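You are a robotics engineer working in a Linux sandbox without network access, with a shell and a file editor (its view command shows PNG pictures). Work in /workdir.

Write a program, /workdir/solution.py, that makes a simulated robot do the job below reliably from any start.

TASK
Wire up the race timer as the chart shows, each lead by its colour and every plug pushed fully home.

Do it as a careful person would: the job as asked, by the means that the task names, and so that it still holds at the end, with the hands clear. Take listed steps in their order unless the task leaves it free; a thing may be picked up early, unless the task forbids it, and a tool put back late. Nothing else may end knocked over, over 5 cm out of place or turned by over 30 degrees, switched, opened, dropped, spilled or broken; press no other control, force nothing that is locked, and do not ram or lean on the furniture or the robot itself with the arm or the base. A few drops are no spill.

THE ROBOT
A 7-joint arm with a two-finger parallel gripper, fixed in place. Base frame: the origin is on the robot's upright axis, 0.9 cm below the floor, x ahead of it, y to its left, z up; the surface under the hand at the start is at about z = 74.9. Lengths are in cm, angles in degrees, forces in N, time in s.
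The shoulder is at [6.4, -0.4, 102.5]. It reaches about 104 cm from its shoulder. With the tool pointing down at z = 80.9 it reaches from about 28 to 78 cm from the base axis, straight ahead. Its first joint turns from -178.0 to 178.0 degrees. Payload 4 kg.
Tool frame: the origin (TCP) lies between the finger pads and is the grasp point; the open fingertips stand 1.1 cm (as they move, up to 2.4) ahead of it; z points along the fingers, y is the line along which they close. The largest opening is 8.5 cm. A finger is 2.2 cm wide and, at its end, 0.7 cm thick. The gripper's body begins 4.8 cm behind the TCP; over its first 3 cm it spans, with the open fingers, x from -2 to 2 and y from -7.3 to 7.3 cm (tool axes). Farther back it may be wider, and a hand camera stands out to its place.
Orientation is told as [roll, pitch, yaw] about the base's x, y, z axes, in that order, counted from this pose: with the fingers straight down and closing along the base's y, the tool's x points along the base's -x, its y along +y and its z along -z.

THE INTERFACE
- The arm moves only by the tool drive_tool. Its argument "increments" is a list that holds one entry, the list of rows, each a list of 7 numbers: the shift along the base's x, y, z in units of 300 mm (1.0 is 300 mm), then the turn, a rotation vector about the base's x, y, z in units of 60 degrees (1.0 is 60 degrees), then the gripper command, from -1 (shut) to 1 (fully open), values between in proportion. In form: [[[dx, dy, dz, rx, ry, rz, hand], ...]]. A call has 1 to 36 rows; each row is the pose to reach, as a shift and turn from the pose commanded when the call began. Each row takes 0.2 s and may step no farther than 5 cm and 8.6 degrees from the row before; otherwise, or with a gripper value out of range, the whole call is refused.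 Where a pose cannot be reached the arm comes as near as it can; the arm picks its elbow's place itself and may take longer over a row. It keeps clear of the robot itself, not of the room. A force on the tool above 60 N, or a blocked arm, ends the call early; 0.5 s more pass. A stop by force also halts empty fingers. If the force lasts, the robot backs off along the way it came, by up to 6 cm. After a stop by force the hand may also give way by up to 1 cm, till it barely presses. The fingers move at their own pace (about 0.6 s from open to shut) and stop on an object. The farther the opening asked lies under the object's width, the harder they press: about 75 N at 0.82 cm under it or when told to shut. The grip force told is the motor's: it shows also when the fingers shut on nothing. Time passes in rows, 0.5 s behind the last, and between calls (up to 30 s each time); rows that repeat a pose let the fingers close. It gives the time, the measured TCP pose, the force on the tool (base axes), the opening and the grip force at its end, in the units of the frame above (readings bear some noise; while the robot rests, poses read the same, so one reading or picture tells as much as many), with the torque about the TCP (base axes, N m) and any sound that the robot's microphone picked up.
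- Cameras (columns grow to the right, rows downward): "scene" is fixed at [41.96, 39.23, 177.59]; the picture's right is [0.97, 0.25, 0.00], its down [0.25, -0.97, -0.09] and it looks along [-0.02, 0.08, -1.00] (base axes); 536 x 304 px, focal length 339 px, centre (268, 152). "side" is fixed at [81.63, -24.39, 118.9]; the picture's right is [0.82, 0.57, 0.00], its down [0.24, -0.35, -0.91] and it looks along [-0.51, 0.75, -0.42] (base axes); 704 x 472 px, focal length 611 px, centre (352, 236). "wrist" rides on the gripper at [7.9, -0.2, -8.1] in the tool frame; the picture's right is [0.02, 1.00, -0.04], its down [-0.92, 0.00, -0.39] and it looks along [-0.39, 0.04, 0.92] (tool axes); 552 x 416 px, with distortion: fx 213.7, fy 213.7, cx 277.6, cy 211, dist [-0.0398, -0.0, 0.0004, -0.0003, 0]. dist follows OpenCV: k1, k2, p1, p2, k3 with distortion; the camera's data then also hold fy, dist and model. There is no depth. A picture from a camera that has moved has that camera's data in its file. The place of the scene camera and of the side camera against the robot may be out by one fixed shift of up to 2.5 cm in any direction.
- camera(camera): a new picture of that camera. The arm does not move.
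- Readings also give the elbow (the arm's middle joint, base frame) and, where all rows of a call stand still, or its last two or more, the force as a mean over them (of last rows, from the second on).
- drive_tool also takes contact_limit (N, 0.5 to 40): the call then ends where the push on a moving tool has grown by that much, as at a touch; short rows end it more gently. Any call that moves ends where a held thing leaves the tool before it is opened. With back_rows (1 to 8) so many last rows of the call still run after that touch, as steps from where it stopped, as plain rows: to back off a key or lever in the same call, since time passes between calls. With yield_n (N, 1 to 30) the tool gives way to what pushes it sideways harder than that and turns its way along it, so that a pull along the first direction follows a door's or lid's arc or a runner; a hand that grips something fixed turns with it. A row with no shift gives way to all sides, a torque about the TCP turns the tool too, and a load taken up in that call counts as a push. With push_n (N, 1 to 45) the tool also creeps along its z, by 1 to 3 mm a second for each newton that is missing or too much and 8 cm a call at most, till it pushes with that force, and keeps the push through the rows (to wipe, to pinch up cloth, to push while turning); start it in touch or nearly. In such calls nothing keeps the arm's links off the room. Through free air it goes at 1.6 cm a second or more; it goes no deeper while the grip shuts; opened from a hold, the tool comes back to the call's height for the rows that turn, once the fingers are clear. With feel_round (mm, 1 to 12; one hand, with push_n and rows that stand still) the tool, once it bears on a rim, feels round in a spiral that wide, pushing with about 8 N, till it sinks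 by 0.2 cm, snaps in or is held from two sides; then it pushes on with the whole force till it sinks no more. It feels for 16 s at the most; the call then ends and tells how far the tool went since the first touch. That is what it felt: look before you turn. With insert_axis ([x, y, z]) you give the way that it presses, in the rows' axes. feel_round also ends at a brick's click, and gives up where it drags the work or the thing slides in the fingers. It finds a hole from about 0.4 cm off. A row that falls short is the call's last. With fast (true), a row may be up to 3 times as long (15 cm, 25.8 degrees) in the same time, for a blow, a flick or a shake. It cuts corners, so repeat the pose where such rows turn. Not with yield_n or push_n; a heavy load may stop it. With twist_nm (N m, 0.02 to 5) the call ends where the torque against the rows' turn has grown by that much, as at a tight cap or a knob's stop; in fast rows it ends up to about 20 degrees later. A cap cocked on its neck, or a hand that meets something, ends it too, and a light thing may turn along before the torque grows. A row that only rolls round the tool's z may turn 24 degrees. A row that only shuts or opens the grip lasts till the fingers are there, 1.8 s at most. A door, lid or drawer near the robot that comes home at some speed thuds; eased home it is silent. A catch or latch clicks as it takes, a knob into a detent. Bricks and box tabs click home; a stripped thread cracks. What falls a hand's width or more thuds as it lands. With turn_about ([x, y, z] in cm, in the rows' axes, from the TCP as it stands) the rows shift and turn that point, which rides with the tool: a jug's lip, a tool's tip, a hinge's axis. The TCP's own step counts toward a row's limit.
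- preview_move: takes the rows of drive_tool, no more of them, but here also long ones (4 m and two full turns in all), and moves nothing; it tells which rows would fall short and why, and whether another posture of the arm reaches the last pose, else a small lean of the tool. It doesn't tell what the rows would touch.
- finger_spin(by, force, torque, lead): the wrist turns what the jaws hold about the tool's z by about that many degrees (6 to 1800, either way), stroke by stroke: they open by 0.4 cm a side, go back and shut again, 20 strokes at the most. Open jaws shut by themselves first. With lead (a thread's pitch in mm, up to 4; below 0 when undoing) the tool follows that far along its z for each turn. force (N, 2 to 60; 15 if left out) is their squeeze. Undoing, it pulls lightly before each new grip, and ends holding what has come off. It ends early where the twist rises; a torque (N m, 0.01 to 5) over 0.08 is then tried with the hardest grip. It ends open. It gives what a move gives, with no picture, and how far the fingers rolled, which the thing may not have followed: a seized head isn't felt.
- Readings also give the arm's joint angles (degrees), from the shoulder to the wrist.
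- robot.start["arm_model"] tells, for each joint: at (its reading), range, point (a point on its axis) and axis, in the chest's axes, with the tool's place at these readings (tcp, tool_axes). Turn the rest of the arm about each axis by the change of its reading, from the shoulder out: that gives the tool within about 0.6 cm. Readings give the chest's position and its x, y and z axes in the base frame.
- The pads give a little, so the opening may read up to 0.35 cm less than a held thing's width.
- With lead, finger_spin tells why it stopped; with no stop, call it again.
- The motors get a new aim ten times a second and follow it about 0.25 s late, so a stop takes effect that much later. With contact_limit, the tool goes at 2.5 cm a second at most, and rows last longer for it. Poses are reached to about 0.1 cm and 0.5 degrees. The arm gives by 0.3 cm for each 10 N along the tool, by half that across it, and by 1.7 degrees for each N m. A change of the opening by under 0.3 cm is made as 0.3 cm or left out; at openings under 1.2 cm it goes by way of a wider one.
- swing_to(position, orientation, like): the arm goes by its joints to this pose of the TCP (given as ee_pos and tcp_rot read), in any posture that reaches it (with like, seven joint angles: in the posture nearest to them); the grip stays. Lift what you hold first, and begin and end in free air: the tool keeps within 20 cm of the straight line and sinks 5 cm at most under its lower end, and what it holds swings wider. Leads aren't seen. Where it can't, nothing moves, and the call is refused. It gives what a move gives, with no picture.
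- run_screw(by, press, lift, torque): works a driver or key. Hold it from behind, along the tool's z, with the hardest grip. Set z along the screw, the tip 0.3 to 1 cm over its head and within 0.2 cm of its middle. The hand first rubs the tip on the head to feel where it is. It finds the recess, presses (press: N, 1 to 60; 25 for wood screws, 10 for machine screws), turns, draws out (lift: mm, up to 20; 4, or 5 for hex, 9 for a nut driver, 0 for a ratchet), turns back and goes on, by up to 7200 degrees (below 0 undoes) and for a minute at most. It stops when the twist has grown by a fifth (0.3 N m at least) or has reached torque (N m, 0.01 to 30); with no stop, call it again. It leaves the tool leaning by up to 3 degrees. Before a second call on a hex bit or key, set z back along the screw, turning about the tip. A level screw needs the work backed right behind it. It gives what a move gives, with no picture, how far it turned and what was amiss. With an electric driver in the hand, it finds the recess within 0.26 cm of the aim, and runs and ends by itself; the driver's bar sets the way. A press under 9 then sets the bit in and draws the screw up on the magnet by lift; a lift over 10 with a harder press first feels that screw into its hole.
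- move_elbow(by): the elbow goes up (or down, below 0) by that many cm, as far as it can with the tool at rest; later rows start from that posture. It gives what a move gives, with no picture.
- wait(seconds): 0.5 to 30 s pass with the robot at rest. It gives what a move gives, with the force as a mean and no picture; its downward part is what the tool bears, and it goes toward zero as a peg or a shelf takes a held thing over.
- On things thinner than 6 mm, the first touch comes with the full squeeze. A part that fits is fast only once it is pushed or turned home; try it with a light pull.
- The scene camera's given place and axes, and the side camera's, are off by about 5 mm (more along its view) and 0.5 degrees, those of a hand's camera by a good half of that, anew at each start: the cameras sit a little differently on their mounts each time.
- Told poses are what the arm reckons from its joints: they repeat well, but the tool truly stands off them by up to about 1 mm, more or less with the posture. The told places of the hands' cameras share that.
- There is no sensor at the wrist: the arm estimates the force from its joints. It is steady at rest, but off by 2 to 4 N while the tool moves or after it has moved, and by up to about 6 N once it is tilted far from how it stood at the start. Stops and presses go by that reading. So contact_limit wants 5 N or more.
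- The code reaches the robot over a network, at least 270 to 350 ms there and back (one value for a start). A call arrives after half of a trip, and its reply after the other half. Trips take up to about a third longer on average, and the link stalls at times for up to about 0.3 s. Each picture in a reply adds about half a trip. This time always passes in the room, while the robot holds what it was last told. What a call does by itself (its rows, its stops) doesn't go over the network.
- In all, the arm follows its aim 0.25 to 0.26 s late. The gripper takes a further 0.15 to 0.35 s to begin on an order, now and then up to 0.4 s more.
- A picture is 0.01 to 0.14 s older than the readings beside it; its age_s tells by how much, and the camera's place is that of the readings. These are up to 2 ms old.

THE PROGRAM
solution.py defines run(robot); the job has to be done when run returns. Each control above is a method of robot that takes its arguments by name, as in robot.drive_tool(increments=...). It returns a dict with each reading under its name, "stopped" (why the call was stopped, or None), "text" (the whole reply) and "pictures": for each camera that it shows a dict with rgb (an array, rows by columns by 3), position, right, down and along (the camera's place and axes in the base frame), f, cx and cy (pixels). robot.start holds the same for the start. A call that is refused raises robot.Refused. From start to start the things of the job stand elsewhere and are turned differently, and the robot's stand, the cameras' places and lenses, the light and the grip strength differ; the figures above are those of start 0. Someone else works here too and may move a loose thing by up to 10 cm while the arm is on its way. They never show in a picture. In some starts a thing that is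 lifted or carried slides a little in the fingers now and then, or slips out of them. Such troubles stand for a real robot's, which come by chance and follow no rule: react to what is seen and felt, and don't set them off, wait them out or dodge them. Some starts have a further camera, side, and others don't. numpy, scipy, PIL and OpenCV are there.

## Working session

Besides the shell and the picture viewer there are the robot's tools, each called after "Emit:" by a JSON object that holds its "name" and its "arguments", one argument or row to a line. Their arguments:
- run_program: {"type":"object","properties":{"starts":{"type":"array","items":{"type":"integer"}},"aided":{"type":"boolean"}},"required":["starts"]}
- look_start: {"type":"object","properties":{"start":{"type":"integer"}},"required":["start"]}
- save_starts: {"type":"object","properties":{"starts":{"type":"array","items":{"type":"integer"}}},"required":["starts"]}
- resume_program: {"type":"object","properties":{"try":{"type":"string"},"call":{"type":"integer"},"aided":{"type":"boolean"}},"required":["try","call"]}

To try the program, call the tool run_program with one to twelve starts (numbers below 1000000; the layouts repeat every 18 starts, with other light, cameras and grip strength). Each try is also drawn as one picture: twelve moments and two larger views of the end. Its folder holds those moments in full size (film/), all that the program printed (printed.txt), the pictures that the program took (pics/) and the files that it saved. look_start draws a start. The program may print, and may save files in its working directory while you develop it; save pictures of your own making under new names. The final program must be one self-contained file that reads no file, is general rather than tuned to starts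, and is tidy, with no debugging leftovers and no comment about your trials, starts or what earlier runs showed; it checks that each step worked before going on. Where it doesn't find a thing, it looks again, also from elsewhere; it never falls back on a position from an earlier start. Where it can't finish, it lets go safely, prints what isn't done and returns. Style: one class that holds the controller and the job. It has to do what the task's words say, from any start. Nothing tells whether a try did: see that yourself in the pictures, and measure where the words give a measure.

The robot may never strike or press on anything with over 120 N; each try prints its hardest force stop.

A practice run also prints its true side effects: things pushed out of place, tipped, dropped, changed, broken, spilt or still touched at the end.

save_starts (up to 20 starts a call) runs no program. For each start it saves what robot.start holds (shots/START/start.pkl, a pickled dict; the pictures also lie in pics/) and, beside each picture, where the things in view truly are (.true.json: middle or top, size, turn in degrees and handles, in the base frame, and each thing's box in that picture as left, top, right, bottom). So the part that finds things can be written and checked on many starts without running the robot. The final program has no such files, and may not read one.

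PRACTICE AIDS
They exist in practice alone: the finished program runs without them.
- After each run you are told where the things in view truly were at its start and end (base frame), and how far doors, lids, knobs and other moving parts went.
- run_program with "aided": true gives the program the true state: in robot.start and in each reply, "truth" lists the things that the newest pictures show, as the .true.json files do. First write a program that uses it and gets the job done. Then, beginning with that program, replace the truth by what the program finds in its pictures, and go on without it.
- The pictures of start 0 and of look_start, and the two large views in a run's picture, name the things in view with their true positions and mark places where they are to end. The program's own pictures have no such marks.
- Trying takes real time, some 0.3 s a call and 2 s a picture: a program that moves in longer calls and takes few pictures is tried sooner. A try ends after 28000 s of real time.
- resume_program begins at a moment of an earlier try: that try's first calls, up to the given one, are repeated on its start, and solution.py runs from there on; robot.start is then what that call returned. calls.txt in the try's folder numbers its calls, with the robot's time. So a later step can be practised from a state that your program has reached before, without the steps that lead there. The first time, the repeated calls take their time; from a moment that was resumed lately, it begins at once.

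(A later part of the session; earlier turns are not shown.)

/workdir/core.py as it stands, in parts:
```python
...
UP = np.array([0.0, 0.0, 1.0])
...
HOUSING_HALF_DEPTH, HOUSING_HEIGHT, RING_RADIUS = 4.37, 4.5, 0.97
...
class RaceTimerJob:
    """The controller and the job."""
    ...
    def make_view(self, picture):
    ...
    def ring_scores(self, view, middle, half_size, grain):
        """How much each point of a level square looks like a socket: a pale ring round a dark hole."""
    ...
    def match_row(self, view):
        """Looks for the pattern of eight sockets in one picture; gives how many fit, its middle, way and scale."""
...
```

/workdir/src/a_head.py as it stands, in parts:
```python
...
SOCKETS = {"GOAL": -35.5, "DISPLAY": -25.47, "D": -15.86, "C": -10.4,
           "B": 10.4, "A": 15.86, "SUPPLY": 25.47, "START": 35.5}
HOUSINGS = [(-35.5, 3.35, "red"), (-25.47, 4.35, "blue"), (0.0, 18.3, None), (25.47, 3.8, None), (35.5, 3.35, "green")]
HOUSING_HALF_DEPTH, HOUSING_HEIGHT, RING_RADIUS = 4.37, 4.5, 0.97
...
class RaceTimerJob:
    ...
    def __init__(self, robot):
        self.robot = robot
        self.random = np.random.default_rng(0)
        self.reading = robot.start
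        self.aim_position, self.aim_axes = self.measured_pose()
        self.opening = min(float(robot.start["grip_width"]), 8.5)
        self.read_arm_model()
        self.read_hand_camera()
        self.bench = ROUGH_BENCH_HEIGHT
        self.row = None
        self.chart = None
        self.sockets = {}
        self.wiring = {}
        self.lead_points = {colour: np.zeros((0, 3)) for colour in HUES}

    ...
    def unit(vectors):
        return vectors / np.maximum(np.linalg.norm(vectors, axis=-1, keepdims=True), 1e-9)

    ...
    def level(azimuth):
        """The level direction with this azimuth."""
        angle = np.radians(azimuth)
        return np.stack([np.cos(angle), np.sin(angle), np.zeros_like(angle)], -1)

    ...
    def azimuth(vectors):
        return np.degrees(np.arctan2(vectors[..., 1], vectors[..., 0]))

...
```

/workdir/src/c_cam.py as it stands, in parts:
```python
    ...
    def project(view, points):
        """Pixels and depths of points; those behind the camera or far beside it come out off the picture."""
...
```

```bash
cd /workdir && cat src/c_cam.py src/d_row.py src/e_leads.py src/z_tail.py
```

```text
    # ------------------------------------------------------------------ cameras

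    def read_hand_camera(self):
        """Notes where the hand camera sits on the tool and which way each of its pixels looks."""
        self.mount_error = np.zeros(6)
        view = self.make_view(self.robot.start["pictures"]["wrist"])
        position, axes = self.measured_pose()
        self.lens_position = axes.T @ (view.position - position)
        height, width = view.rgb.shape[:2]
        pixels = np.stack(np.meshgrid(np.arange(width), np.arange(height)), -1).astype(float)
        matrix = np.array([[view.focal[0], 0, view.centre[0]], [0, view.focal[1], view.centre[1]], [0, 0, 1]])
        flat = cv2.undistortPointsIter(pixels.reshape(-1, 1, 2), matrix, view.distortion, None, None, (3, 20, 1e-6))
        self.pixel_rays = self.unit(np.dstack([flat.reshape(height, width, 2), np.ones((height, width))]))

    def make_view(self, picture):
        axes = Rotation.from_matrix(np.array([picture["right"], picture["down"], picture["along"]], float).T).as_matrix()
        view = Record(rgb=np.asarray(picture["rgb"]), told=(np.array(picture["position"], float), axes),
                      focal=np.array([picture["f"], picture.get("fy", picture["f"])], float),
                      centre=np.array([picture["cx"], picture["cy"]]) - 0.5,
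                      distortion=np.array(picture.get("dist", np.zeros(5)), float),
                      tool=self.measured_pose(), opening=float(self.reading["grip_width"]), colours=None)
        self.place_view(view, self.mount_error)
        return view

    @staticmethod
    def place_view(view, error):
        position, axes = view.told
        view.position = position + axes @ error[:3]
        view.axes = axes @ Rotation.from_rotvec(error[3:], degrees=True).as_matrix()

    def photo(self):
        return self.make_view(self.robot.camera(camera="wrist")["pictures"]["wrist"])

    @staticmethod
    def project(view, points):
        """Pixels and depths of points; those behind the camera or far beside it come out off the picture."""
        local = (points - view.position) @ view.axes
        depth = np.maximum(local[..., 2], 1e-3)
        x, y = local[..., 0] / depth, local[..., 1] / depth
        square = np.minimum(x * x + y * y, 4.0)
        k1, k2, p1, p2, k3 = view.distortion
        gain = 1 + square * (k1 + square * (k2 + square * k3))
        pixels = np.stack([x * gain + 2 * p1 * x * y + p2 * (square + 2 * x * x),
                           y * gain + p1 * (square + 2 * y * y) + 2 * p2 * x * y], -1) * view.focal + view.centre
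        return np.where((square < 4.0)[..., None], pixels, -99.0), depth

    @staticmethod
    def in_picture(view, pixels, border=0):
        size = np.array(view.rgb.shape[1::-1])
        return ((pixels >= border) & (pixels <= size - 1 - border)).all(-1)

    @staticmethod
    def sample(image, pixels):
        """The image's values at a two-dimensional array of pixels."""
        return cv2.remap(image, pixels.astype(np.float32), None, cv2.INTER_LINEAR, borderMode=cv2.BORDER_REPLICATE)

    def look_at(self, target, distance, earlier=(), spread=1.0, wish=None, colour=None):
        """Takes a picture of a point from a free spot: from a new side, or with the tool near the wished axes."""
        count = 500
        uniform = self.random.uniform
        axes = (self.leaning(self.azimuth(target - self.shoulder) + uniform(-80, 80, count), uniform(-15, 55, count))
                @ self.turn(0, uniform(-25, 25, count)))
        sight = (self.turn(1, -8 + spread * uniform(-12, 12, count))
                 @ self.turn(0, spread * uniform(-30, 30, count)))[..., 2]
        ranges = distance * uniform(1.0, 1.5, count)
        position = target - self.apply(axes, self.lens_position + sight * ranges[:, None])
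        joints = self.inverse_near(position, axes, np.array([0, 0, 0, 0, 0, 60, 0.0]))
        usable = self.joint_room(joints) > 4
        joints, axes, ranges, sight = joints[usable], axes[usable], ranges[usable], self.apply(axes, sight)[usable]
        solid, soft = self.posture_gaps(joints, self.opening, self.leads_except())
        slant = np.degrees(np.arccos(-sight[:, 2]))
        score = (-0.15 * np.abs(joints - self.joints()).max(-1) - 25 * (ranges / distance - 1)
                 - np.maximum(slant - 42, 0) - 15 * np.maximum(3 - soft, 0))
        if wish is not None:
            score -= np.degrees(Rotation.from_matrix(axes @ wish.T).magnitude())
        elif earlier:
            before = self.unit(target - np.array([view.position for view in earlier]))
            score += np.minimum(np.degrees(np.arccos(np.clip(sight @ before.T, -1, 1))).min(-1), 42)
        else:
            score -= 0.5 * slant
        if colour:
            score -= 60 * self.hidden_share(target, target - sight * ranges[:, None], colour)
        for best in [k for k in np.argsort(-score) if solid[k] > 2.0][:4]:
            if self.travel(joints[best]):
                return self.photo()
        return self.photo()

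    def housing_hits(self, origins, rays, grown=0.0):
        """For each housing, how far along the rays it is met; infinite where it is missed."""
        start = (origins - self.row.origin) @ self.row.axes
        way = rays @ self.row.axes
        inverse = 1.0 / np.where(np.abs(way) < 1e-9, 1e-9, way)
        hits = []
        for middle, half, _ in self.row.boxes:
            centre, slack = (middle - start) * inverse, (half + grown) * np.abs(inverse)
            enter, leave = (centre - slack).max(-1), (centre + slack).min(-1)
            hits.append(np.where((enter < leave) & (leave > 0), enter, np.inf))
        return hits

    def hidden_share(self, target, eyes, colour):
        """How much of a plug at the target is behind a housing, or in front of one of its colour, from each eye."""
        points = target + np.array(list(product((-1.5, 0, 1.5), (-1.5, 0, 1.5), (0.0,))))
        offsets = points - eyes[:, None]
        hits = self.housing_hits(eyes[:, None], self.unit(offsets))
        hidden = np.min(hits, 0) < np.linalg.norm(offsets, axis=-1)
        for hit, (_, _, paint) in zip(hits, self.row.boxes):
            if paint == colour:
                hidden |= np.isfinite(hit)
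        return hidden.mean(-1)

    # ------------------------------------------------------------------ the units and the chart

    def ring_scores(self, view, middle, half_size, grain):
        """How much each point of a level square looks like a socket: a pale ring round a dark hole."""
        rim = int(1.4 / grain)
        steps = np.arange(-int(half_size / grain) - rim, int(half_size / grain) + rim + 1) * grain
        points = middle + np.stack([*np.meshgrid(steps, steps), np.zeros((len(steps),) * 2)], -1)
        pixels, _ = self.project(view, points)
        patch = self.sample(np.sqrt(view.rgb.min(-1).astype(np.float32)), pixels)
        radius = np.hypot(*np.mgrid[-rim:rim + 1, -rim:rim + 1]) * grain
        ring = np.clip((RING_RADIUS - radius) / 0.2 + 0.5, 0, 1) * np.clip((radius - 0.33) / 0.2 + 0.5, 0, 1)
        scores = cv2.matchTemplate(patch - patch.mean(), ring.astype(np.float32), cv2.TM_CCOEFF_NORMED)
        inner = np.s_[rim:-rim, rim:-rim]
        contrast = (ndimage.maximum_filter(patch, 2 * rim) - ndimage.minimum_filter(patch, 2 * rim))[inner]
        return scores * (self.in_picture(view, pixels[inner], 6) & (contrast > 1.0)), points[inner]

    def match_row(self, view):
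        """Looks for the pattern of eight sockets in one picture; gives how many fit, its middle, way and scale."""
        middle = np.array([*self.shoulder[:2], self.bench + HOUSING_HEIGHT])
        scores, points = self.ring_scores(view, middle, 90.0, 0.2)
        peaks = (scores == ndimage.maximum_filter(scores, 9)) & (scores > 0.45)
        order = np.argsort(-scores[peaks])[:40]
        rings, weights = points[peaks][order], scores[peaks][order]
        places = np.array(list(SOCKETS.values()))
        best = Record(score=0.0, count=0)
        for a, b in combinations(rings, 2):
            span = np.linalg.norm(b - a)
            for first, second in combinations(places, 2):
                scale = span / (second - first)
                if span < 15 or abs(scale - 0.98) > 0.1:
                    continue
                way = (b - a) / span
                spots = a + np.outer(places - first, way) * scale
                misses = np.linalg.norm(spots[:, None] - rings, axis=-1)
                fits = (weights * np.clip(1.5 - misses / 0.4, 0, 1)).max(-1)
                if fits.sum() > best.score:
                    best = Record(score=fits.sum(), count=int((fits > 0.25).sum()), middle=spots.mean(0),
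                                  way=way, scale=scale)
        return best

    def set_row(self, middle, way, scale):
        """The row's frame: x away from the robot, y along the row, its origin level with the sockets."""
        away = np.cross(way, UP)
        away *= np.sign(away @ (middle - self.shoulder))
        boxes = [(np.array([0.0, place, -HOUSING_HEIGHT]) * scale,
                  np.array([HOUSING_HALF_DEPTH, half, HOUSING_HEIGHT]) * scale, paint) for place, half, paint in HOUSINGS]
        self.row = Record(origin=middle, axes=np.array([away, way, UP]).T, scale=scale, boxes=boxes,
                          away=away, way=way, heading=float(self.azimuth(away)))
        self.sockets = {name: middle + way * place * scale for name, place in SOCKETS.items()}

    def find_row(self):
        """Finds the row roughly: in the first pictures, or else by panning the hand camera high over the bench."""
        def views():
            for name in ("scene", "wrist"):
                yield self.make_view(self.robot.start["pictures"][name])
            here = self.azimuth(self.aim_position - self.shoulder)
            for heading in sorted(range(-60, 91, 30), key=lambda heading: abs(heading - here)):
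                position = self.shoulder + self.level(heading) * 36 + UP * 7
                if self.travel(self.inverse(position, self.leaning(heading, 18), 0.0, 1)):
                    yield self.photo()
                    yield self.make_view(self.robot.camera(camera="scene")["pictures"]["scene"])

        for view in views():
            match = self.match_row(view)
            if match.count < 6:
                continue
            across = np.cross(match.way, UP)
            spots = np.array([[match.middle + match.way * (end * match.scale + a) + across * b
                               for a in (-2.2, 2.2) for b in (-1, 0, 1)] for end in (SOCKETS["START"], SOCKETS["GOAL"])])
            paint = np.median(self.sample(view.rgb, self.project(view, spots)[0]), 1) + 1.0
            greenness = paint[:, 1] / paint[:, 0]
            self.set_row(match.middle, match.way * np.sign(greenness[0] - greenness[1]), match.scale)
            yield

    def find_ring(self, view, guess, reach):
        """The pixel of the socket near the guessed point, or None."""
        scores, points = self.ring_scores(view, guess, reach, 0.05)
        i, j = np.unravel_index(scores.argmax(), scores.shape)
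        if scores[i, j] < 0.68 or min(i, j) == 0 or max(i, j) == len(scores) - 1:
            return None
        shift = [(low - high) / (2 * (low + high - 2 * peak) - 1e-9)
                 for low, peak, high in (scores[i, j - 1:j + 2], scores[i - 1:i + 2, j])]
        pixel = self.project(view, points[i, j] + np.array([*shift, 0.0]) * 0.05)[0]
        return pixel if self.in_picture(view, pixel, 14) else None

    def adjust_row(self, views, reach):
        """Fits the row and the hand camera's mounting to the sockets in the pictures; tells whether they agree."""
        sightings = [(view, SOCKETS[name], pixel) for view in views for name, point in self.sockets.items()
                     for pixel in [self.find_ring(view, point, reach)] if pixel is not None]
        if len(sightings) < 6:
            return False
        start = np.r_[self.row.origin, self.azimuth(self.row.way), self.row.scale, self.mount_error]

        def misses(x):
            for view in views:
                self.place_view(view, x[5:])
            errors = [self.project(view, x[:3] + self.level(x[3]) * place * x[4])[0] - pixel
                      for view, place, pixel in sightings]
            return np.r_[np.ravel(errors) / 0.4, x[5:8] / 0.2, x[8:] / 0.3, (x[2] - start[2]) / 2.0]

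        fit = least_squares(misses, start, loss="soft_l1", f_scale=1.5, x_scale="jac")
        self.set_row(fit.x[:3], self.level(fit.x[3]), fit.x[4])
        self.mount_error = fit.x[5:]
        self.bench = fit.x[2] - HOUSING_HEIGHT * fit.x[4]
        return np.median(np.abs(misses(fit.x)[:-7])) < 2.0 and len(sightings) >= 2 * len(views)

    def chart_pose(self, guesses):
        """Origin (middle of the lower edge) and axes of the board for rows of: away, along, turn."""
        origin = self.row.origin + guesses[..., :2] @ self.row.axes.T[:2]
        origin[..., 2] = self.bench
        return origin, self.turn(2, self.row.heading - 90 + guesses[..., 2]) @ self.turn(0, CHART_SLOPE)

    def read_chart(self, view):
        """Finds the chart by its four coloured lines and reads which colour joins which sockets."""
        masks = self.colour_masks(view)
        gaps = np.dstack([ndimage.distance_transform_edt(~masks[colour]) for colour in HUES]).astype(np.float32)
        heights = [line[0] for line in CHART_LINES]
        on = np.array([(x, y, 0.0) for y in heights for x in np.linspace(-7.7, 6.9, 8)])
        off = np.array([(x, y + rise, 0.0) for y in heights for x, rise in ((-9.5, 0), (8.7, 0), (-4, -1.8), (4, -1.8))])

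        def gaps_at(guesses, points):
            origin, axes = self.chart_pose(guesses)
            pixels, depth = self.project(view, origin[:, None] + points @ np.swapaxes(axes, 1, 2) * guesses[:, 3:, None])
            found = self.sample(gaps, pixels) * (depth / view.focal[0])[..., None]
            return np.where(self.in_picture(view, pixels)[..., None], np.minimum(found, 3.0), 3.0)

        def judge(guesses):
            lines = gaps_at(guesses, on).reshape(len(guesses), 4, -1, 4).mean(2)
            stray = np.maximum(0.6 - gaps_at(guesses, off).min(-1), 0).mean(-1)
            return lines.min(2).mean(1) + lines.min(1).mean(1) + 2 * stray, lines

        guesses = np.array(list(product(np.arange(12, 46, 1.5), np.arange(-30, 31, 2.5), range(-35, 36, 7), [1.0])))
        for width in (1.0, 0.7, 0.5, 0.3, 0.2, 0.1):
            leaders = guesses[np.argsort(judge(guesses)[0])[:20]]
            guesses = np.repeat(leaders, 60, 0) + self.random.normal(size=(1200, 4)) * [1.0, 1.5, 4.0, 0.02] * width
            guesses = np.vstack([leaders, guesses])
            guesses[:, 3] = np.clip(guesses[:, 3], 0.94, 1.06)
        costs, lines = judge(guesses)
        best = costs.argmin()
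        colours = [list(HUES)[k] for k in lines[best].argmin(1)]
        if costs[best] > 0.5 or len(set(colours)) < 4:
            return False
        origin, axes = self.chart_pose(guesses[best])
        self.chart = Record(origin=origin, axes=axes, half_width=CHART_HALF_WIDTH * guesses[best, 3])
        self.wiring = {colour: line[1:] for colour, line in zip(colours, CHART_LINES)}
        return True

    def find_chart(self):
        for aside, tilt, height in ((0, 55, 32), (20, 50, 32), (-20, 50, 32), (0, 42, 40)):
            heading = self.azimuth(self.row.origin + self.row.away * 30 - self.shoulder)
            position = self.shoulder + self.level(heading + aside) * 47
            position[2] = self.bench + height
            joints = self.inverse_near(position, self.leaning(heading - aside, tilt), np.zeros(7))
            if self.travel(joints) and self.read_chart(self.photo()):
                return True
        return False

    def survey(self):
        """Finds the sockets and the chart, and calibrates the hand camera on the sockets."""
        for _ in self.find_row():
            view = self.look_at(self.row.origin, 40, spread=0.2, wish=self.leaning(self.row.heading, 12))
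            match = self.match_row(view)
            if match.count >= 5:
                self.set_row(match.middle, match.way * np.sign(match.way @ self.row.way), match.scale)
                break
        else:
            return False
        if not self.find_chart():
            return False
        views = [view]
        for along, turned, tilt in ((20, 55, 5), (22, -20, 40), (14, -65, 10), (-20, -55, 5), (-22, 20, 40), (-14, 65, 10)):
            target = self.row.origin + self.row.way * along
            wish = self.leaning(self.azimuth(target - self.shoulder) + turned, tilt)
            views.append(self.look_at(target, 21, spread=0.3, wish=wish))
            self.adjust_row(views, 1.5)
        return self.adjust_row(views, 0.5)

    # ------------------------------------------------------------------ seeing the leads

    def colour_masks(self, view):
        """The pixels of each lead colour, with the bench taken as grey."""
        spots = self.row.origin + np.array(list(product(np.arange(6.0, 18), np.arange(-36.0, 37, 2), [0.0]))) @ self.row.axes.T
        spots[:, 2] = self.bench
        pixels = self.project(view, spots)[0]
        pixels = pixels[self.in_picture(view, pixels)]
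        samples = self.sample(view.rgb, pixels[None])[0].astype(float) if len(pixels) else np.zeros((0, 3))
        samples = samples[(samples.min(-1) > 50) & (samples.max(-1) < 250)]
        if len(samples) > 40:
            self.grey = np.median(samples / samples.mean(-1, keepdims=True), 0)
        rgb = cv2.GaussianBlur(view.rgb.astype(np.float32), (0, 0), 0.6) / self.grey.astype(np.float32)
        a, b = rgb[..., 0] - (rgb[..., 1] + rgb[..., 2]) / 2, (rgb[..., 1] - rgb[..., 2]) * 0.866
        hue, chroma = np.degrees(np.arctan2(b, a)), np.hypot(a, b)
        vivid = chroma > 0.27 * rgb.max(-1) + 4
        return {colour: vivid & ((hue - low) % 360 < high - low) for colour, (low, high) in HUES.items()}


def run(robot):
    RaceTimerJob(robot).run()
```

```bash
cd /workdir && cat dev.py exp.py mk.sh t5.py mont.py; ls shots/0 shots/0/pics; cat shots/0/pics/*scene*.true.json | head -c 5000
```

```text
import pickle, time, os
np.set_printoptions(precision=2,suppress=True,linewidth=220)
class Spy:
    def __init__(s,robot):
        s.r=robot; s.start=dict(robot.start); s.Refused=robot.Refused; s.truth=robot.start.get('truth'); s.n=0; s.t=0; s.wall=0
    def __getattr__(s,name):
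        f=getattr(s.r,name)
        def g(**kw):
            t=time.time(); s.n+=1
            try: l=f(**kw)
            except s.Refused as e:
                print('  #%d REFUSED'%s.n,name,e,np.array(kw.get('like',[]))); raise
            s.wall+=time.time()-t
            if l.get('truth'): s.truth=l['truth']
            if 'ee_pos' in l:
                s.t=l['time_s']
                ex={k:v for k,v in l.items() if k not in ('text','truth','pictures','time_s','ee_pos','tcp_rot','wrist_force','ft_torque','grip_width','gripper_force','joint angles','elbow','chest position','chest axes','mean force') and v is not None and not k.startswith(('joints allow','stopped in'))}
                if 'stopped' in ex: ex['stopped']=ex['stopped'].split('; the comm')[0]
                print('  #%d'%s.n,name[:5],'t',l['time_s'],l['ee_pos'],'F',l['wrist_force'],'g',l['grip_width'],'q',np.round(l['joint angles']).astype(int).tolist(),('dq %.0f'%np.abs(np.array(kw['like'])-l['joint angles']).max()) if 'like' in kw else '',{k:v for k,v in kw.items() if k in('contact_limit','push_n','feel_round')} or '',ex or '')
            return l
        return g
class Dev(RaceTimerJob):
    def __init__(s,robot):
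        s.log=[]; s.tag=''; s.grey=np.ones(3)
        super().__init__(Spy(robot))
    def photo(s):
        v=super().photo(); s.log.append(dict(view=dict(vars(v)),n=s.robot.n,tag=s.tag,truth=s.robot.truth)); print('  #%d photo %d'%(s.robot.n,len(s.log)-1)); v.index=len(s.log)-1; return v
    def dump(s):
        st={k:v for k,v in vars(s).items() if k not in('robot','log','pixel_rays')}
        pickle.dump(dict(log=s.log,state=st,start=s.robot.start),open('log.pkl','wb'))
        print('robot wall %.0f cpu %.0f'%(s.robot.wall,time.process_time()))
def run(robot):
    j=Dev(robot)
    try:
        j.drive(opening=3.0)
        ok=j.survey()
        for side in (-1,1):
            j.tag='half%d'%side; V=[]
            T=j.row.origin+j.row.way*side*22+j.row.away*14; T[2]=j.bench
            for k in range(4): V.append(j.look_at(T,27,V,spread=0.4))
        print('SURVEY',ok,j.row.origin,j.row.heading,j.row.scale,'bench',j.bench,j.mount_error,j.wiring,j.chart.origin,j.chart.half_width,j.azimuth(j.chart.axes[:,0]))
    finally: j.dump()
cat src/[a-y]_*.py dev.py ${1:-exp.py} > solution.py; cat src/[a-y]_*.py dev.py > core.py; python3 -m py_compile solution.py
from core import *
import glob
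for f in sorted(glob.glob('shots/*/start.pkl'),key=lambda f:int(f.split('/')[1])):
    r=Record(start=pickle.load(open(f,'rb')),Refused=Exception); j=RaceTimerJob(r); o=[]
    t=time.time()
    for c in ('scene','wrist'):
        m=j.match_row(j.make_view(r.start['pictures'][c])); o+= [m.count,round(float(m.score),1)]+([m.middle[:2],round(float(j.azimuth(m.way))%180),round(float(m.scale),3)] if m.count else [])
    print(f,*o,round(time.time()-t,1))
q=j.joints(); p,R,e=j.forward(q); print(p,j.aim_position,j.inverse_near(p,R,q),q)
import pickle, numpy as np, cv2, sys
def mont(ims, cols, name, labels=None):
    h=max(i.shape[0] for i in ims); w=max(i.shape[1] for i in ims)
    rows=(len(ims)+cols-1)//cols
    M=np.zeros((rows*h,cols*w,3),np.uint8)
    for k,i in enumerate(ims):
        i=np.ascontiguousarray(i).copy()
        if i.ndim==2: i=np.dstack([i]*3)
        if labels is not None: cv2.putText(i,str(labels[k]),(3,16),0,0.55,(255,0,255),2)
        M[k//cols*h:k//cols*h+i.shape[0],k%cols*w:k%cols*w+i.shape[1]]=i
    cv2.imwrite(name,M[...,::-1])
shots/0:
pics
start.pkl

shots/0/pics:
000_scene.json
000_scene.png
000_scene.true.json
000_side.json
000_side.png
000_side.true.json
000_wrist.json
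000_wrist.png
000_wrist.true.json
{"time_s": 0.0, "things": [{"name": "yellow timer lead", "centre": [41.4, 62.5, 75.4], "corners": [[45.8, 59.3, 75.3], [37.2, 66.0, 75.3], [34.7, 63.2, 75.7], [44.0, 56.1, 75.7]], "top_z": 75.7, "box": [265, 92, 298, 129]}, {"name": "yellow plug", "centre": [33.5, 61.2, 75.7], "size": [1.5, 1.5, 4.9], "yaw": -32.0, "tilt": 90, "foot_top_z": [74.9, 76.4], "box": [253, 98, 266, 110]}, {"name": "yellow plug", "centre": [42.6, 54.3, 75.7], "size": [1.5, 1.5, 4.9], "yaw": -38.0, "tilt": 90, "foot_top_z": [74.9, 76.4], "box": [276, 128, 290, 139]}, {"name": "green timer lead", "centre": [33.8, 68.5, 75.2], "corners": [[44.5, 60.4, 75.2], [23.2, 74.6, 75.2], [19.1, 69.8, 75.7], [41.1, 57.1, 75.7]], "top_z": 75.7, "box": [222, 55, 294, 124]}, {"name": "green plug", "centre": [17.8, 66.8, 75.7], "size": [1.5, 1.5, 6.9], "yaw": -24.0, "tilt": 90, "foot_top_z": [74.9, 76.4], "box": [207, 65, 222, 83]}, {"name": "green plug", "centre": [38.0, 55.9, 75.7], "size": [1.5, 1.5, 6.9], "yaw": -70.0, "tilt": 90, "foot_top_z": [74.9, 76.4], "box": [258, 121, 281, 127]}, {"name": "red timer lead", "centre": [63.4, 40.7, 75.4], "corners": [[73.0, 31.2, 75.3], [52.5, 50.1, 75.2], [48.7, 47.5, 75.7], [70.1, 26.5, 75.7]], "top_z": 75.7, "box": [297, 155, 364, 249]}, {"name": "red plug", "centre": [68.0, 24.0, 75.7], "size": [1.5, 1.5, 6.9], "yaw": -41.0, "tilt": 90, "foot_top_z": [74.9, 76.4], "box": [331, 248, 351, 262]}, {"name": "red plug", "centre": [46.3, 45.2, 75.7], "size": [1.5, 1.5, 6.9], "yaw": -46.0, "tilt": 90, "foot_top_z": [74.9, 76.4], "box": [277, 159, 297, 172]}, {"name": "blue timer lead", "centre": [58.9, 39.5, 75.3], "corners": [[61.8, 42.6, 75.1], [55.0, 37.6, 75.2], [55.5, 33.3, 75.7], [63.1, 37.7, 75.7]], "top_z": 75.7, "box": [307, 185, 340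, 212]}, {"name": "blue plug", "centre": [62.5, 35.3, 75.7], "size": [1.5, 1.5, 5.4], "yaw": -13.0, "tilt": 90, "foot_top_z": [74.9, 76.4], "box": [327, 204, 337, 220]}, {"name": "blue plug", "centre": [55.4, 30.9, 75.7], "size": [1.5, 1.5, 5.4], "yaw": -1.0, "tilt": 90, "foot_top_z": [74.9, 76.4], "box": [301, 212, 309, 230]}]}
```

```bash
cd /workdir && ls runs pics v | head -80; cat > t6.py <<'E'
from core import *
import glob
for f in sorted(glob.glob('shots/*/start.pkl'),key=lambda f:int(f.split('/')[1])):
    r=Record(start=pickle.load(open(f,'rb')),Refused=Exception); j=RaceTimerJob(r)
    import json
    th=json.load(open(f.replace('start.pkl','pics/000_scene.true.json')))['things']
    sz=[t['size'][2] for t in th if t['name'] in('red plug','green plug')]
    for c in ('scene','wrist'):
        v=j.make_view(r.start['pictures'][c]); m=j.match_row(v)
        if m.count<4: continue
        middle = np.array([*j.shoulder[:2], j.bench + HOUSING_HEIGHT])
        sc,pts=j.ring_scores(v,middle,90,0.1)
        pk=(sc==ndimage.maximum_filter(sc,19))&(sc>0.55)
        P=pts[pk]-m.middle; a=P@m.way; b=P@np.cross(m.way,UP); k=(abs(b)<0.8)&(abs(a)<40)
        a=np.sort(a[k])
        print(f.split('/')[1],c,sz[:1],m.count,a)
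E
python3 t6.py
```

```text
pics:

runs:
002_start0
003_start0
004_start0

v:
a.png
b.png
c.png
scene.png
side0.png
side12.png
side6.png
wrist.png
0 scene [6.9] 8 [-35.51 -25.6  -15.91 -10.46  10.34  15.79  25.55  35.59]
0 wrist [6.9] 7 [-25.47 -15.92 -10.4   10.41  15.92  25.47  35.52]
1 scene [6.8] 7 [-35.7  -15.57 -10.17  10.24  15.57  25.68  35.76]
1 wrist [6.8] 5 [-34.48 -25.03 -15.51 -10.46]
2 scene [6.6] 4 [-35.48 -25.46 -14.97  -9.81   9.9   15.06  25.53  35.63]
3 scene [6.8] 8 [-36.3  -26.08 -16.   -10.5   10.5   16.    26.    36.22]
3 wrist [6.8] 4 [-34.96 -25.18 -15.46 -10.24]
4 scene [6.7] 7 [-35.66 -25.52 -15.32  -9.92  10.28  15.6   25.74  35.73]
4 wrist [6.7] 4 [-33.56 -24.   -14.35  -9.32   9.82  14.78]
5 scene [7.0] 8 [-35.79 -25.73 -16.16 -10.61  10.55  16.02  25.73  35.79]
5 wrist [7.0] 6 [-34.21 -24.56 -15.43 -10.11  10.03  15.35]
6 scene [7.0] 8 [-35.78 -25.8  -16.18 -10.76  10.41  15.97  25.59  35.77]
6 wrist [7.0] 4 [10.25 15.73 25.15 35.13]
7 scene [6.5] 4 [-35.39 -25.46 -14.92  -9.82   9.65  14.7   25.38  35.31]
8 scene [6.8] 7 [-25.61 -15.71 -10.32  10.26  15.65  25.69  35.74]
8 wrist [6.8] 8 [-34.74 -24.97 -15.29  -9.99  10.02  15.32  24.92  34.74]
9 scene [6.7] 6 [-35.34 -25.44 -15.4  -10.09  10.06  15.36  25.55]
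9 wrist [6.7] 4 [-34.07 -24.6  -14.98  -9.96   9.27]
10 scene [6.6] 4 [-34.44 -15.12 -10.01   0.3   10.11]
10 wrist [6.6] 4 [-33.21 -23.71 -13.69  -8.89   9.84  14.74  24.75]
11 scene [6.7] 6 [-35.23 -25.24 -15.11  -9.81  10.08  15.32  25.36  35.35]
11 wrist [6.7] 5 [-33.44 -23.95 -14.27  -9.31   9.72  14.75  31.97]
12 scene [6.8] 8 [-35.75 -25.66 -15.62 -10.26  10.32  15.67  25.71  35.89]
12 wrist [6.8] 4 [-36.38 -26.26 -16.13 -10.72]
13 scene [6.7] 4 [-34.8  -14.52  10.68  15.88  26.08  36.18]
13 wrist [6.7] 6 [-34.58 -24.89 -14.99  -9.89   9.6   14.7   24.8 ]
14 scene [7.0] 6 [-35.31 -25.29  10.36  15.87  25.29  35.2 ]
14 wrist [7.0] 4 [-19.41 -14.7   11.35]
15 scene [6.7] 7 [-35.91 -25.75 -15.51 -10.14  10.25  15.63  25.87  35.91]
15 wrist [6.7] 6 [-34.9  -25.05 -15.01  -9.83  10.08  15.26  25.21]
16 scene [6.6] 5 [-35.48 -25.46 -15.07  -9.95   9.82  15.09  25.39  35.42]
16 wrist [6.6] 4 [-33.44 -23.9  -13.94  -9.03   9.9   14.8 ]
17 scene [6.8] 8 [-35.25 -25.35 -15.52 -10.18  10.12  15.46  25.29  35.19]
17 wrist [6.8] 6 [-24.07 -14.66  -9.6    9.7   14.76  24.08]
18 scene [6.9] 8 [-35.99 -25.87 -16.11 -10.52  10.49  16.08  25.84  36.03]
18 wrist [6.9] 7 [-35.06 -25.22 -15.67 -10.22  10.37  15.82  25.29]
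19 scene [6.8] 8 [-35.47 -25.44 -15.35  -9.95  10.23  15.49  25.58  28.6   35.45]
19 wrist [6.8] 7 [-33.96 -24.43 -14.82  -9.7    9.71  14.83  24.44  34.03]
20 scene [6.6] 4 [-35.35 -25.42 -14.96  -9.83   9.85  14.92  25.3   35.27]
20 wrist [6.6] 4 [-10.06  -0.32   9.87  14.86  34.04]
21 scene [6.8] 8 [-35.62 -25.54 -15.66 -10.22  10.22  15.74  25.46  35.34]
21 wrist [6.8] 7 [-24.97 -15.31 -10.01  10.15  15.51  25.23  35.05]
22 scene [6.7] 6 [-35.63 -25.64 -15.51 -10.19   9.99  35.57]
22 wrist [6.7] 5 [-34.35 -24.57 -14.78  -9.61  10.1   15.13  24.98]
23 scene [7.0] 8 [-35.67 -25.63 -16.12 -10.51  10.57  16.17  25.66  35.73]
23 wrist [7.0] 8 [-34.34 -24.69 -15.54 -10.21  15.44  24.6   34.3 ]
24 scene [7.0] 7 [-35.28 -25.38 -15.9  -10.48  15.79  25.35  35.31]
24 wrist [7.0] 5 [-34.43 -24.67 -15.39 -10.11  10.21]
25 scene [6.5] 4 [-35.56 -25.6  -15.    -9.87   9.73  14.87  25.54  35.56]
25 wrist [6.5] 4 [-33.71 -24.28 -14.18  -9.28   9.31  14.22  24.37]
26 scene [6.8] 8 [-35.4  -25.49 -15.67 -10.35  10.02  15.4   25.31  35.35]
26 wrist [6.8] 4 [-35.14 -25.26 -15.58 -10.28]
27 scene [6.7] 7 [-35.29 -25.46 -15.42 -10.04  10.04  15.2   25.31  35.28]
27 wrist [6.7] 6 [-33.1  -23.77 -14.29  -9.34   9.47  14.42  23.82]
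28 scene [6.6] 5 [-35.47 -25.55 -15.04  -9.83   9.8   25.42  35.43]
28 wrist [6.6] 4 [-32.66 -23.35  -8.73   9.68  14.49]
29 scene [6.7] 8 [-34.73 -24.94 -14.95  -9.85   9.9   15.09  25.08  34.92]
29 wrist [6.7] 4 [-33.02 -23.68 -14.05  -9.17   9.64  14.52]
30 scene [6.8] 8 [-35.86 -25.77 -15.67 -10.32  10.32  15.73  25.82  36.  ]
30 wrist [6.8] 4 [-34.89 -25.07 -15.17  10.1 ]
31 scene [6.7] 7 [-35.17 -25.27 -15.15  -9.93   9.88  15.07  25.29  35.22]
31 wrist [6.7] 6 [-34.4  -24.71 -14.91  -9.79  14.71  24.61  34.3 ]
32 scene [7.0] 8 [-35.44 -25.33 -15.91 -10.31  10.51  16.02  25.42  35.44]
32 wrist [7.0] 5 [-34.64 -15.6   10.23  15.54  24.75]
33 scene [6.7] 7 [-35.57 -25.62 -15.48 -10.11  10.08  15.36  25.6   35.65]
34 scene [6.6] 5 [-35.04 -25.15 -14.85  -9.58   9.91  15.09  25.34  35.22]
34 wrist [6.6] 4 [-34.05 -24.81 -15.06 -10.08   8.63]
35 scene [6.8] 7 [-35.23 -15.47 -10.11  10.21  15.56  25.4   35.24]
35 wrist [6.8] 8 [-33.95 -24.41 -14.85  -9.73   9.93  15.07  24.62  34.21]
31337 scene [6.8] 8 [-35.44 -25.41 -15.59 -10.18  10.24  15.59  25.47  35.51]
31337 wrist [6.8] 4 [-23.96 -14.64  -9.51   9.85]
500001 scene [6.7] 7 [-35.73 -25.66 -15.39 -10.09  10.23  15.52  25.68  35.76]
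500001 wrist [6.7] 6 [-34.4  -24.75 -15.    -9.92   9.66  14.74  24.58]
712345 scene [6.7] 6 [-35.65 -25.65 -15.33 -10.04  10.08  15.38  25.7   35.7 ]
712345 wrist [6.7] 4 [-34.62 -25.03 -15.14 -10.16]
999990 scene [6.9] 8 [-36.15 -25.95 -16.12 -10.53  10.63  16.22  25.98  36.18]
999990 wrist [6.9] 8 [-35.26 -25.28 -15.8  -10.35  10.38  15.69  25.24  35.23]
```

View /workdir/start0/pics/000_scene.png

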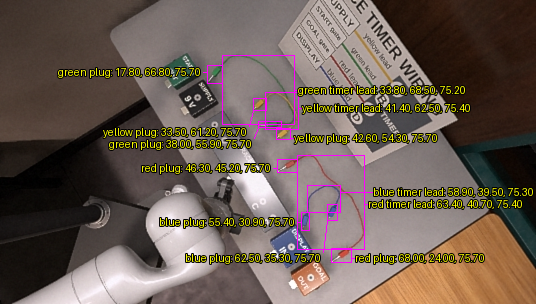

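```bash
cd /workdir && python3 - <<'E'
import re
s=open('src/d_row.py').read()
a=s.index('    def match_row'); b=s.index('    def find_row')
s=s[:a]+'''    @staticmethod
    def socket_places(size):
        """Where the sockets lie along the row; the timer's own spread with its size."""
        return np.array([place * (size if len(name) == 1 else 1.0) for name, place in SOCKETS.items()])

    def match_row(self, view):
        """Looks for the pattern of eight sockets in one picture; gives how many fit, its middle, way and size."""
        middle = np.array([*self.shoulder[:2], self.bench + HOUSING_HEIGHT])
        scores, points = self.ring_scores(view, middle, 90.0, 0.2)
        peaks = (scores == ndimage.maximum_filter(scores, 9)) & (scores > 0.45)
        order = np.argsort(-scores[peaks])[:40]
        rings, weights = points[peaks][order], scores[peaks][order]
        a, b = np.triu_indices(len(rings), 1)
        spans = np.linalg.norm(rings[b] - rings[a], axis=-1)
        best = Record(score=0.0, count=0)
        for size in np.arange(0.9, 1.07, 0.015):
            places = self.socket_places(size)
            for first, second in combinations(places, 2):
                pairs = np.flatnonzero((spans > 15) & (np.abs(spans / (second - first) - 0.98) < 0.08))
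                if len(pairs) == 0:
                    continue
                ways = (rings[b[pairs]] - rings[a[pairs]]) / (second - first)
                spots = rings[a[pairs], None] + (places - first)[:, None] * ways[:, None]
                misses = np.linalg.norm(spots[:, :, None] - rings, axis=-1)
                fits = (weights * np.clip(1.5 - misses / 0.4, 0, 1)).max(-1)
                k = fits.sum(-1).argmax()
                if fits[k].sum() > best.score:
                    best = Record(score=fits[k].sum(), count=int((fits[k] > 0.25).sum()), middle=spots[k].mean(0),
                                  way=self.unit(ways[k]), size=size)
        return best

    def set_row(self, middle, way, size):
        """The row's frame: x away from the robot, y along the row, its origin level with the sockets."""
        away = np.cross(way, UP)
        away *= np.sign(away @ (middle - self.shoulder))
        boxes = [(np.array([0.0, place, -HOUSING_HEIGHT * size]),
                  np.array([HOUSING_HALF_DEPTH, half, HOUSING_HEIGHT]) * size, paint) for place, half, paint in HOUSINGS]
        self.row = Record(origin=middle, axes=np.array([away, way, UP]).T, size=size, boxes=boxes,
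                          away=away, way=way, heading=float(self.azimuth(away)))
        self.sockets = {name: middle + way * place for name, place in zip(SOCKETS, self.socket_places(size))}

'''+s[b:]
s=s.replace("(end * match.scale + a)","(end + a)").replace("match.scale","match.size")
s=s.replace('''        sightings = [(view, SOCKETS[name], pixel) for view in views for name, point in self.sockets.items()
''','''        sightings = [(view, index, pixel) for view in views for index, point in enumerate(self.sockets.values())
''').replace("self.row.scale","self.row.size")
s=s.replace('''            errors = [self.project(view, x[:3] + self.level(x[3]) * place * x[4])[0] - pixel
                      for view, place, pixel in sightings]
''','''            points = x[:3] + np.outer(self.socket_places(x[4]), self.level(x[3]))
            errors = [self.project(view, points[index])[0] - pixel for view, index, pixel in sightings]
''')
open('src/d_row.py','w').write(s)
s=open('src/a_head.py').read()
s=s.replace("25.47","25.5").replace("        self.row = None\n","        self.grey = np.ones(3)\n        self.row = None\n")
open('src/a_head.py','w').write(s)
E
sed -i 's/m\.scale/m.size/' t5.py; sed -i 's/row\.scale/row.size/' exp.py; sed -i 's/; s.grey=np.ones(3)//' dev.py; sh mk.sh && python3 t5.py
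```

```text
shots/0/start.pkl 8 7.0 [34.4  40.49] 137 0.99 7 6.0 [34.4  40.58] 137 0.99 0.5
shots/1/start.pkl 7 5.9 [30.08 36.4 ] 141 0.975 5 3.6 [30.09 37.03] 141 1.02 0.4
shots/2/start.pkl 8 6.7 [34.51 36.42] 121 0.945 3 2.1 [62.24  7.54] 9 1.035 0.4
shots/3/start.pkl 8 7.0 [35.28 40.36] 143 0.99 4 3.5 [33.68 38.31] 143 0.975 0.5
shots/4/start.pkl 8 6.8 [32.69 41.68] 131 0.975 6 5.3 [30.68 42.05] 131 0.96 0.4
shots/5/start.pkl 8 7.0 [35.28 23.69] 124 1.005 6 4.6 [35.73 23.36] 125 1.005 0.4
shots/6/start.pkl 8 6.9 [35.28 42.74] 142 1.005 4 3.5 [33.71 41.55] 143 0.99 0.4
shots/7/start.pkl 8 6.9 [50.93 26.73] 124 0.93 4 3.4 [49.51 25.71] 123 0.93 0.4
shots/8/start.pkl 7 6.0 [26.65 39.11] 145 0.975 8 7.1 [27.22 38.45] 144 0.99 0.4
shots/9/start.pkl 7 6.3 [42.97 33.49] 135 0.975 5 4.2 [41.81 33.66] 135 0.975 0.5
shots/10/start.pkl 6 5.2 [39.18 -1.61] 87 0.945 7 5.7 [39.07 -2.67] 87 0.945 0.5
shots/11/start.pkl 8 7.2 [29.56 35.28] 125 0.96 6 5.4 [29.77 35.58] 125 0.96 0.4
shots/12/start.pkl 8 7.3 [31.81 24.16] 123 0.975 4 3.6 [31.32 24.77] 123 0.975 0.4
shots/13/start.pkl 6 5.1 [39.01  4.91] 79 0.96 7 6.4 [40.19  5.1 ] 78 0.96 0.5
shots/14/start.pkl 6 5.4 [37.72 12.4 ] 93 1.005 4 2.1 [41.74  0.9 ] 93 1.035 0.4
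shots/15/start.pkl 8 6.6 [35.93 17.49] 100 0.975 7 6.4 [36.72 18.72] 100 0.96 0.5
shots/16/start.pkl 8 7.2 [32.06 37.25] 129 0.96 6 4.8 [32.86 35.85] 129 0.96 0.5
shots/17/start.pkl 8 7.2 [20.31 42.74] 142 0.975 6 5.0 [21.25 42.93] 142 0.99 0.4
shots/18/start.pkl 8 7.1 [33.64 42.46] 137 0.99 7 6.3 [33.87 40.39] 137 1.005 0.5
shots/19/start.pkl 8 6.5 [30.04 37.8 ] 141 0.975 8 6.9 [28.34 37.58] 141 0.975 0.5
shots/20/start.pkl 8 6.9 [34.25 34.73] 122 0.945 5 4.4 [35.24 34.49] 122 0.945 0.5
shots/21/start.pkl 8 6.9 [34.83 37.73] 144 0.99 7 6.0 [33.63 38.77] 144 0.99 0.4
shots/22/start.pkl 6 5.0 [30.02 41.64] 131 0.96 7 6.3 [31.93 41.63] 131 0.96 0.4
shots/23/start.pkl 8 6.5 [36.92 24.33] 124 1.005 8 6.5 [35.03 24.04] 124 1.005 0.4
shots/24/start.pkl 7 6.0 [33.44 42.04] 142 1.005 5 4.3 [33.59 41.86] 143 1.005 0.4
shots/25/start.pkl 8 7.1 [48.7  27.61] 124 0.93 7 5.8 [49.6  26.41] 124 0.93 0.5
shots/26/start.pkl 8 6.8 [26.81 38.9 ] 145 0.975 4 3.6 [28.87 38.12] 145 0.945 0.4
shots/27/start.pkl 8 7.0 [42.08 34.12] 136 0.96 7 5.6 [42.17 33.38] 136 0.975 0.5
shots/28/start.pkl 7 6.0 [39.98 -1.5 ] 87 0.945 5 3.8 [40.06 -3.01] 87 0.945 0.5
shots/29/start.pkl 8 7.0 [30.43 35.87] 125 0.96 6 5.0 [31.75 34.28] 125 0.96 0.4
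shots/30/start.pkl 8 7.0 [31.69 24.83] 124 0.975 4 3.5 [31.67 25.  ] 123 0.975 0.4
shots/31/start.pkl 8 7.3 [40.38  3.9 ] 78 0.96 8 6.9 [40.01  5.18] 78 0.96 0.5
shots/32/start.pkl 8 7.0 [38.1  12.83] 93 1.005 5 4.0 [37.55 12.61] 93 1.005 0.5
shots/33/start.pkl 8 6.5 [36.6  17.99] 100 0.96 3 2.7 [41.3  -6.81] 100 0.9 0.4
shots/34/start.pkl 8 6.7 [32.6  36.53] 129 0.96 6 4.9 [31.01 37.42] 129 0.945 0.4
shots/35/start.pkl 7 5.7 [20.79 43.06] 142 0.975 8 6.6 [20.57 42.86] 142 0.99 0.5
shots/31337/start.pkl 8 6.8 [21.72 43.28] 141 0.975 4 3.1 [21.37 42.08] 142 0.975 0.4
shots/500001/start.pkl 8 7.1 [36.59 18.52] 101 0.96 7 5.9 [36.74 18.64] 100 0.975 0.5
shots/712345/start.pkl 8 7.1 [41.02  5.63] 78 0.96 4 3.5 [40.44  3.59] 79 0.945 0.5
shots/999990/start.pkl 8 6.8 [34.11 39.61] 137 0.99 8 6.9 [34.24 40.51] 137 0.99 0.5
[ 10.28  44.79 103.5 ] [ 10.29  44.78 103.5 ] [83.5 20.1 -1.3 83.8  0.5 76.  95.2] [83.5 20.1 -1.3 83.8  0.5 76.  95.2]
```

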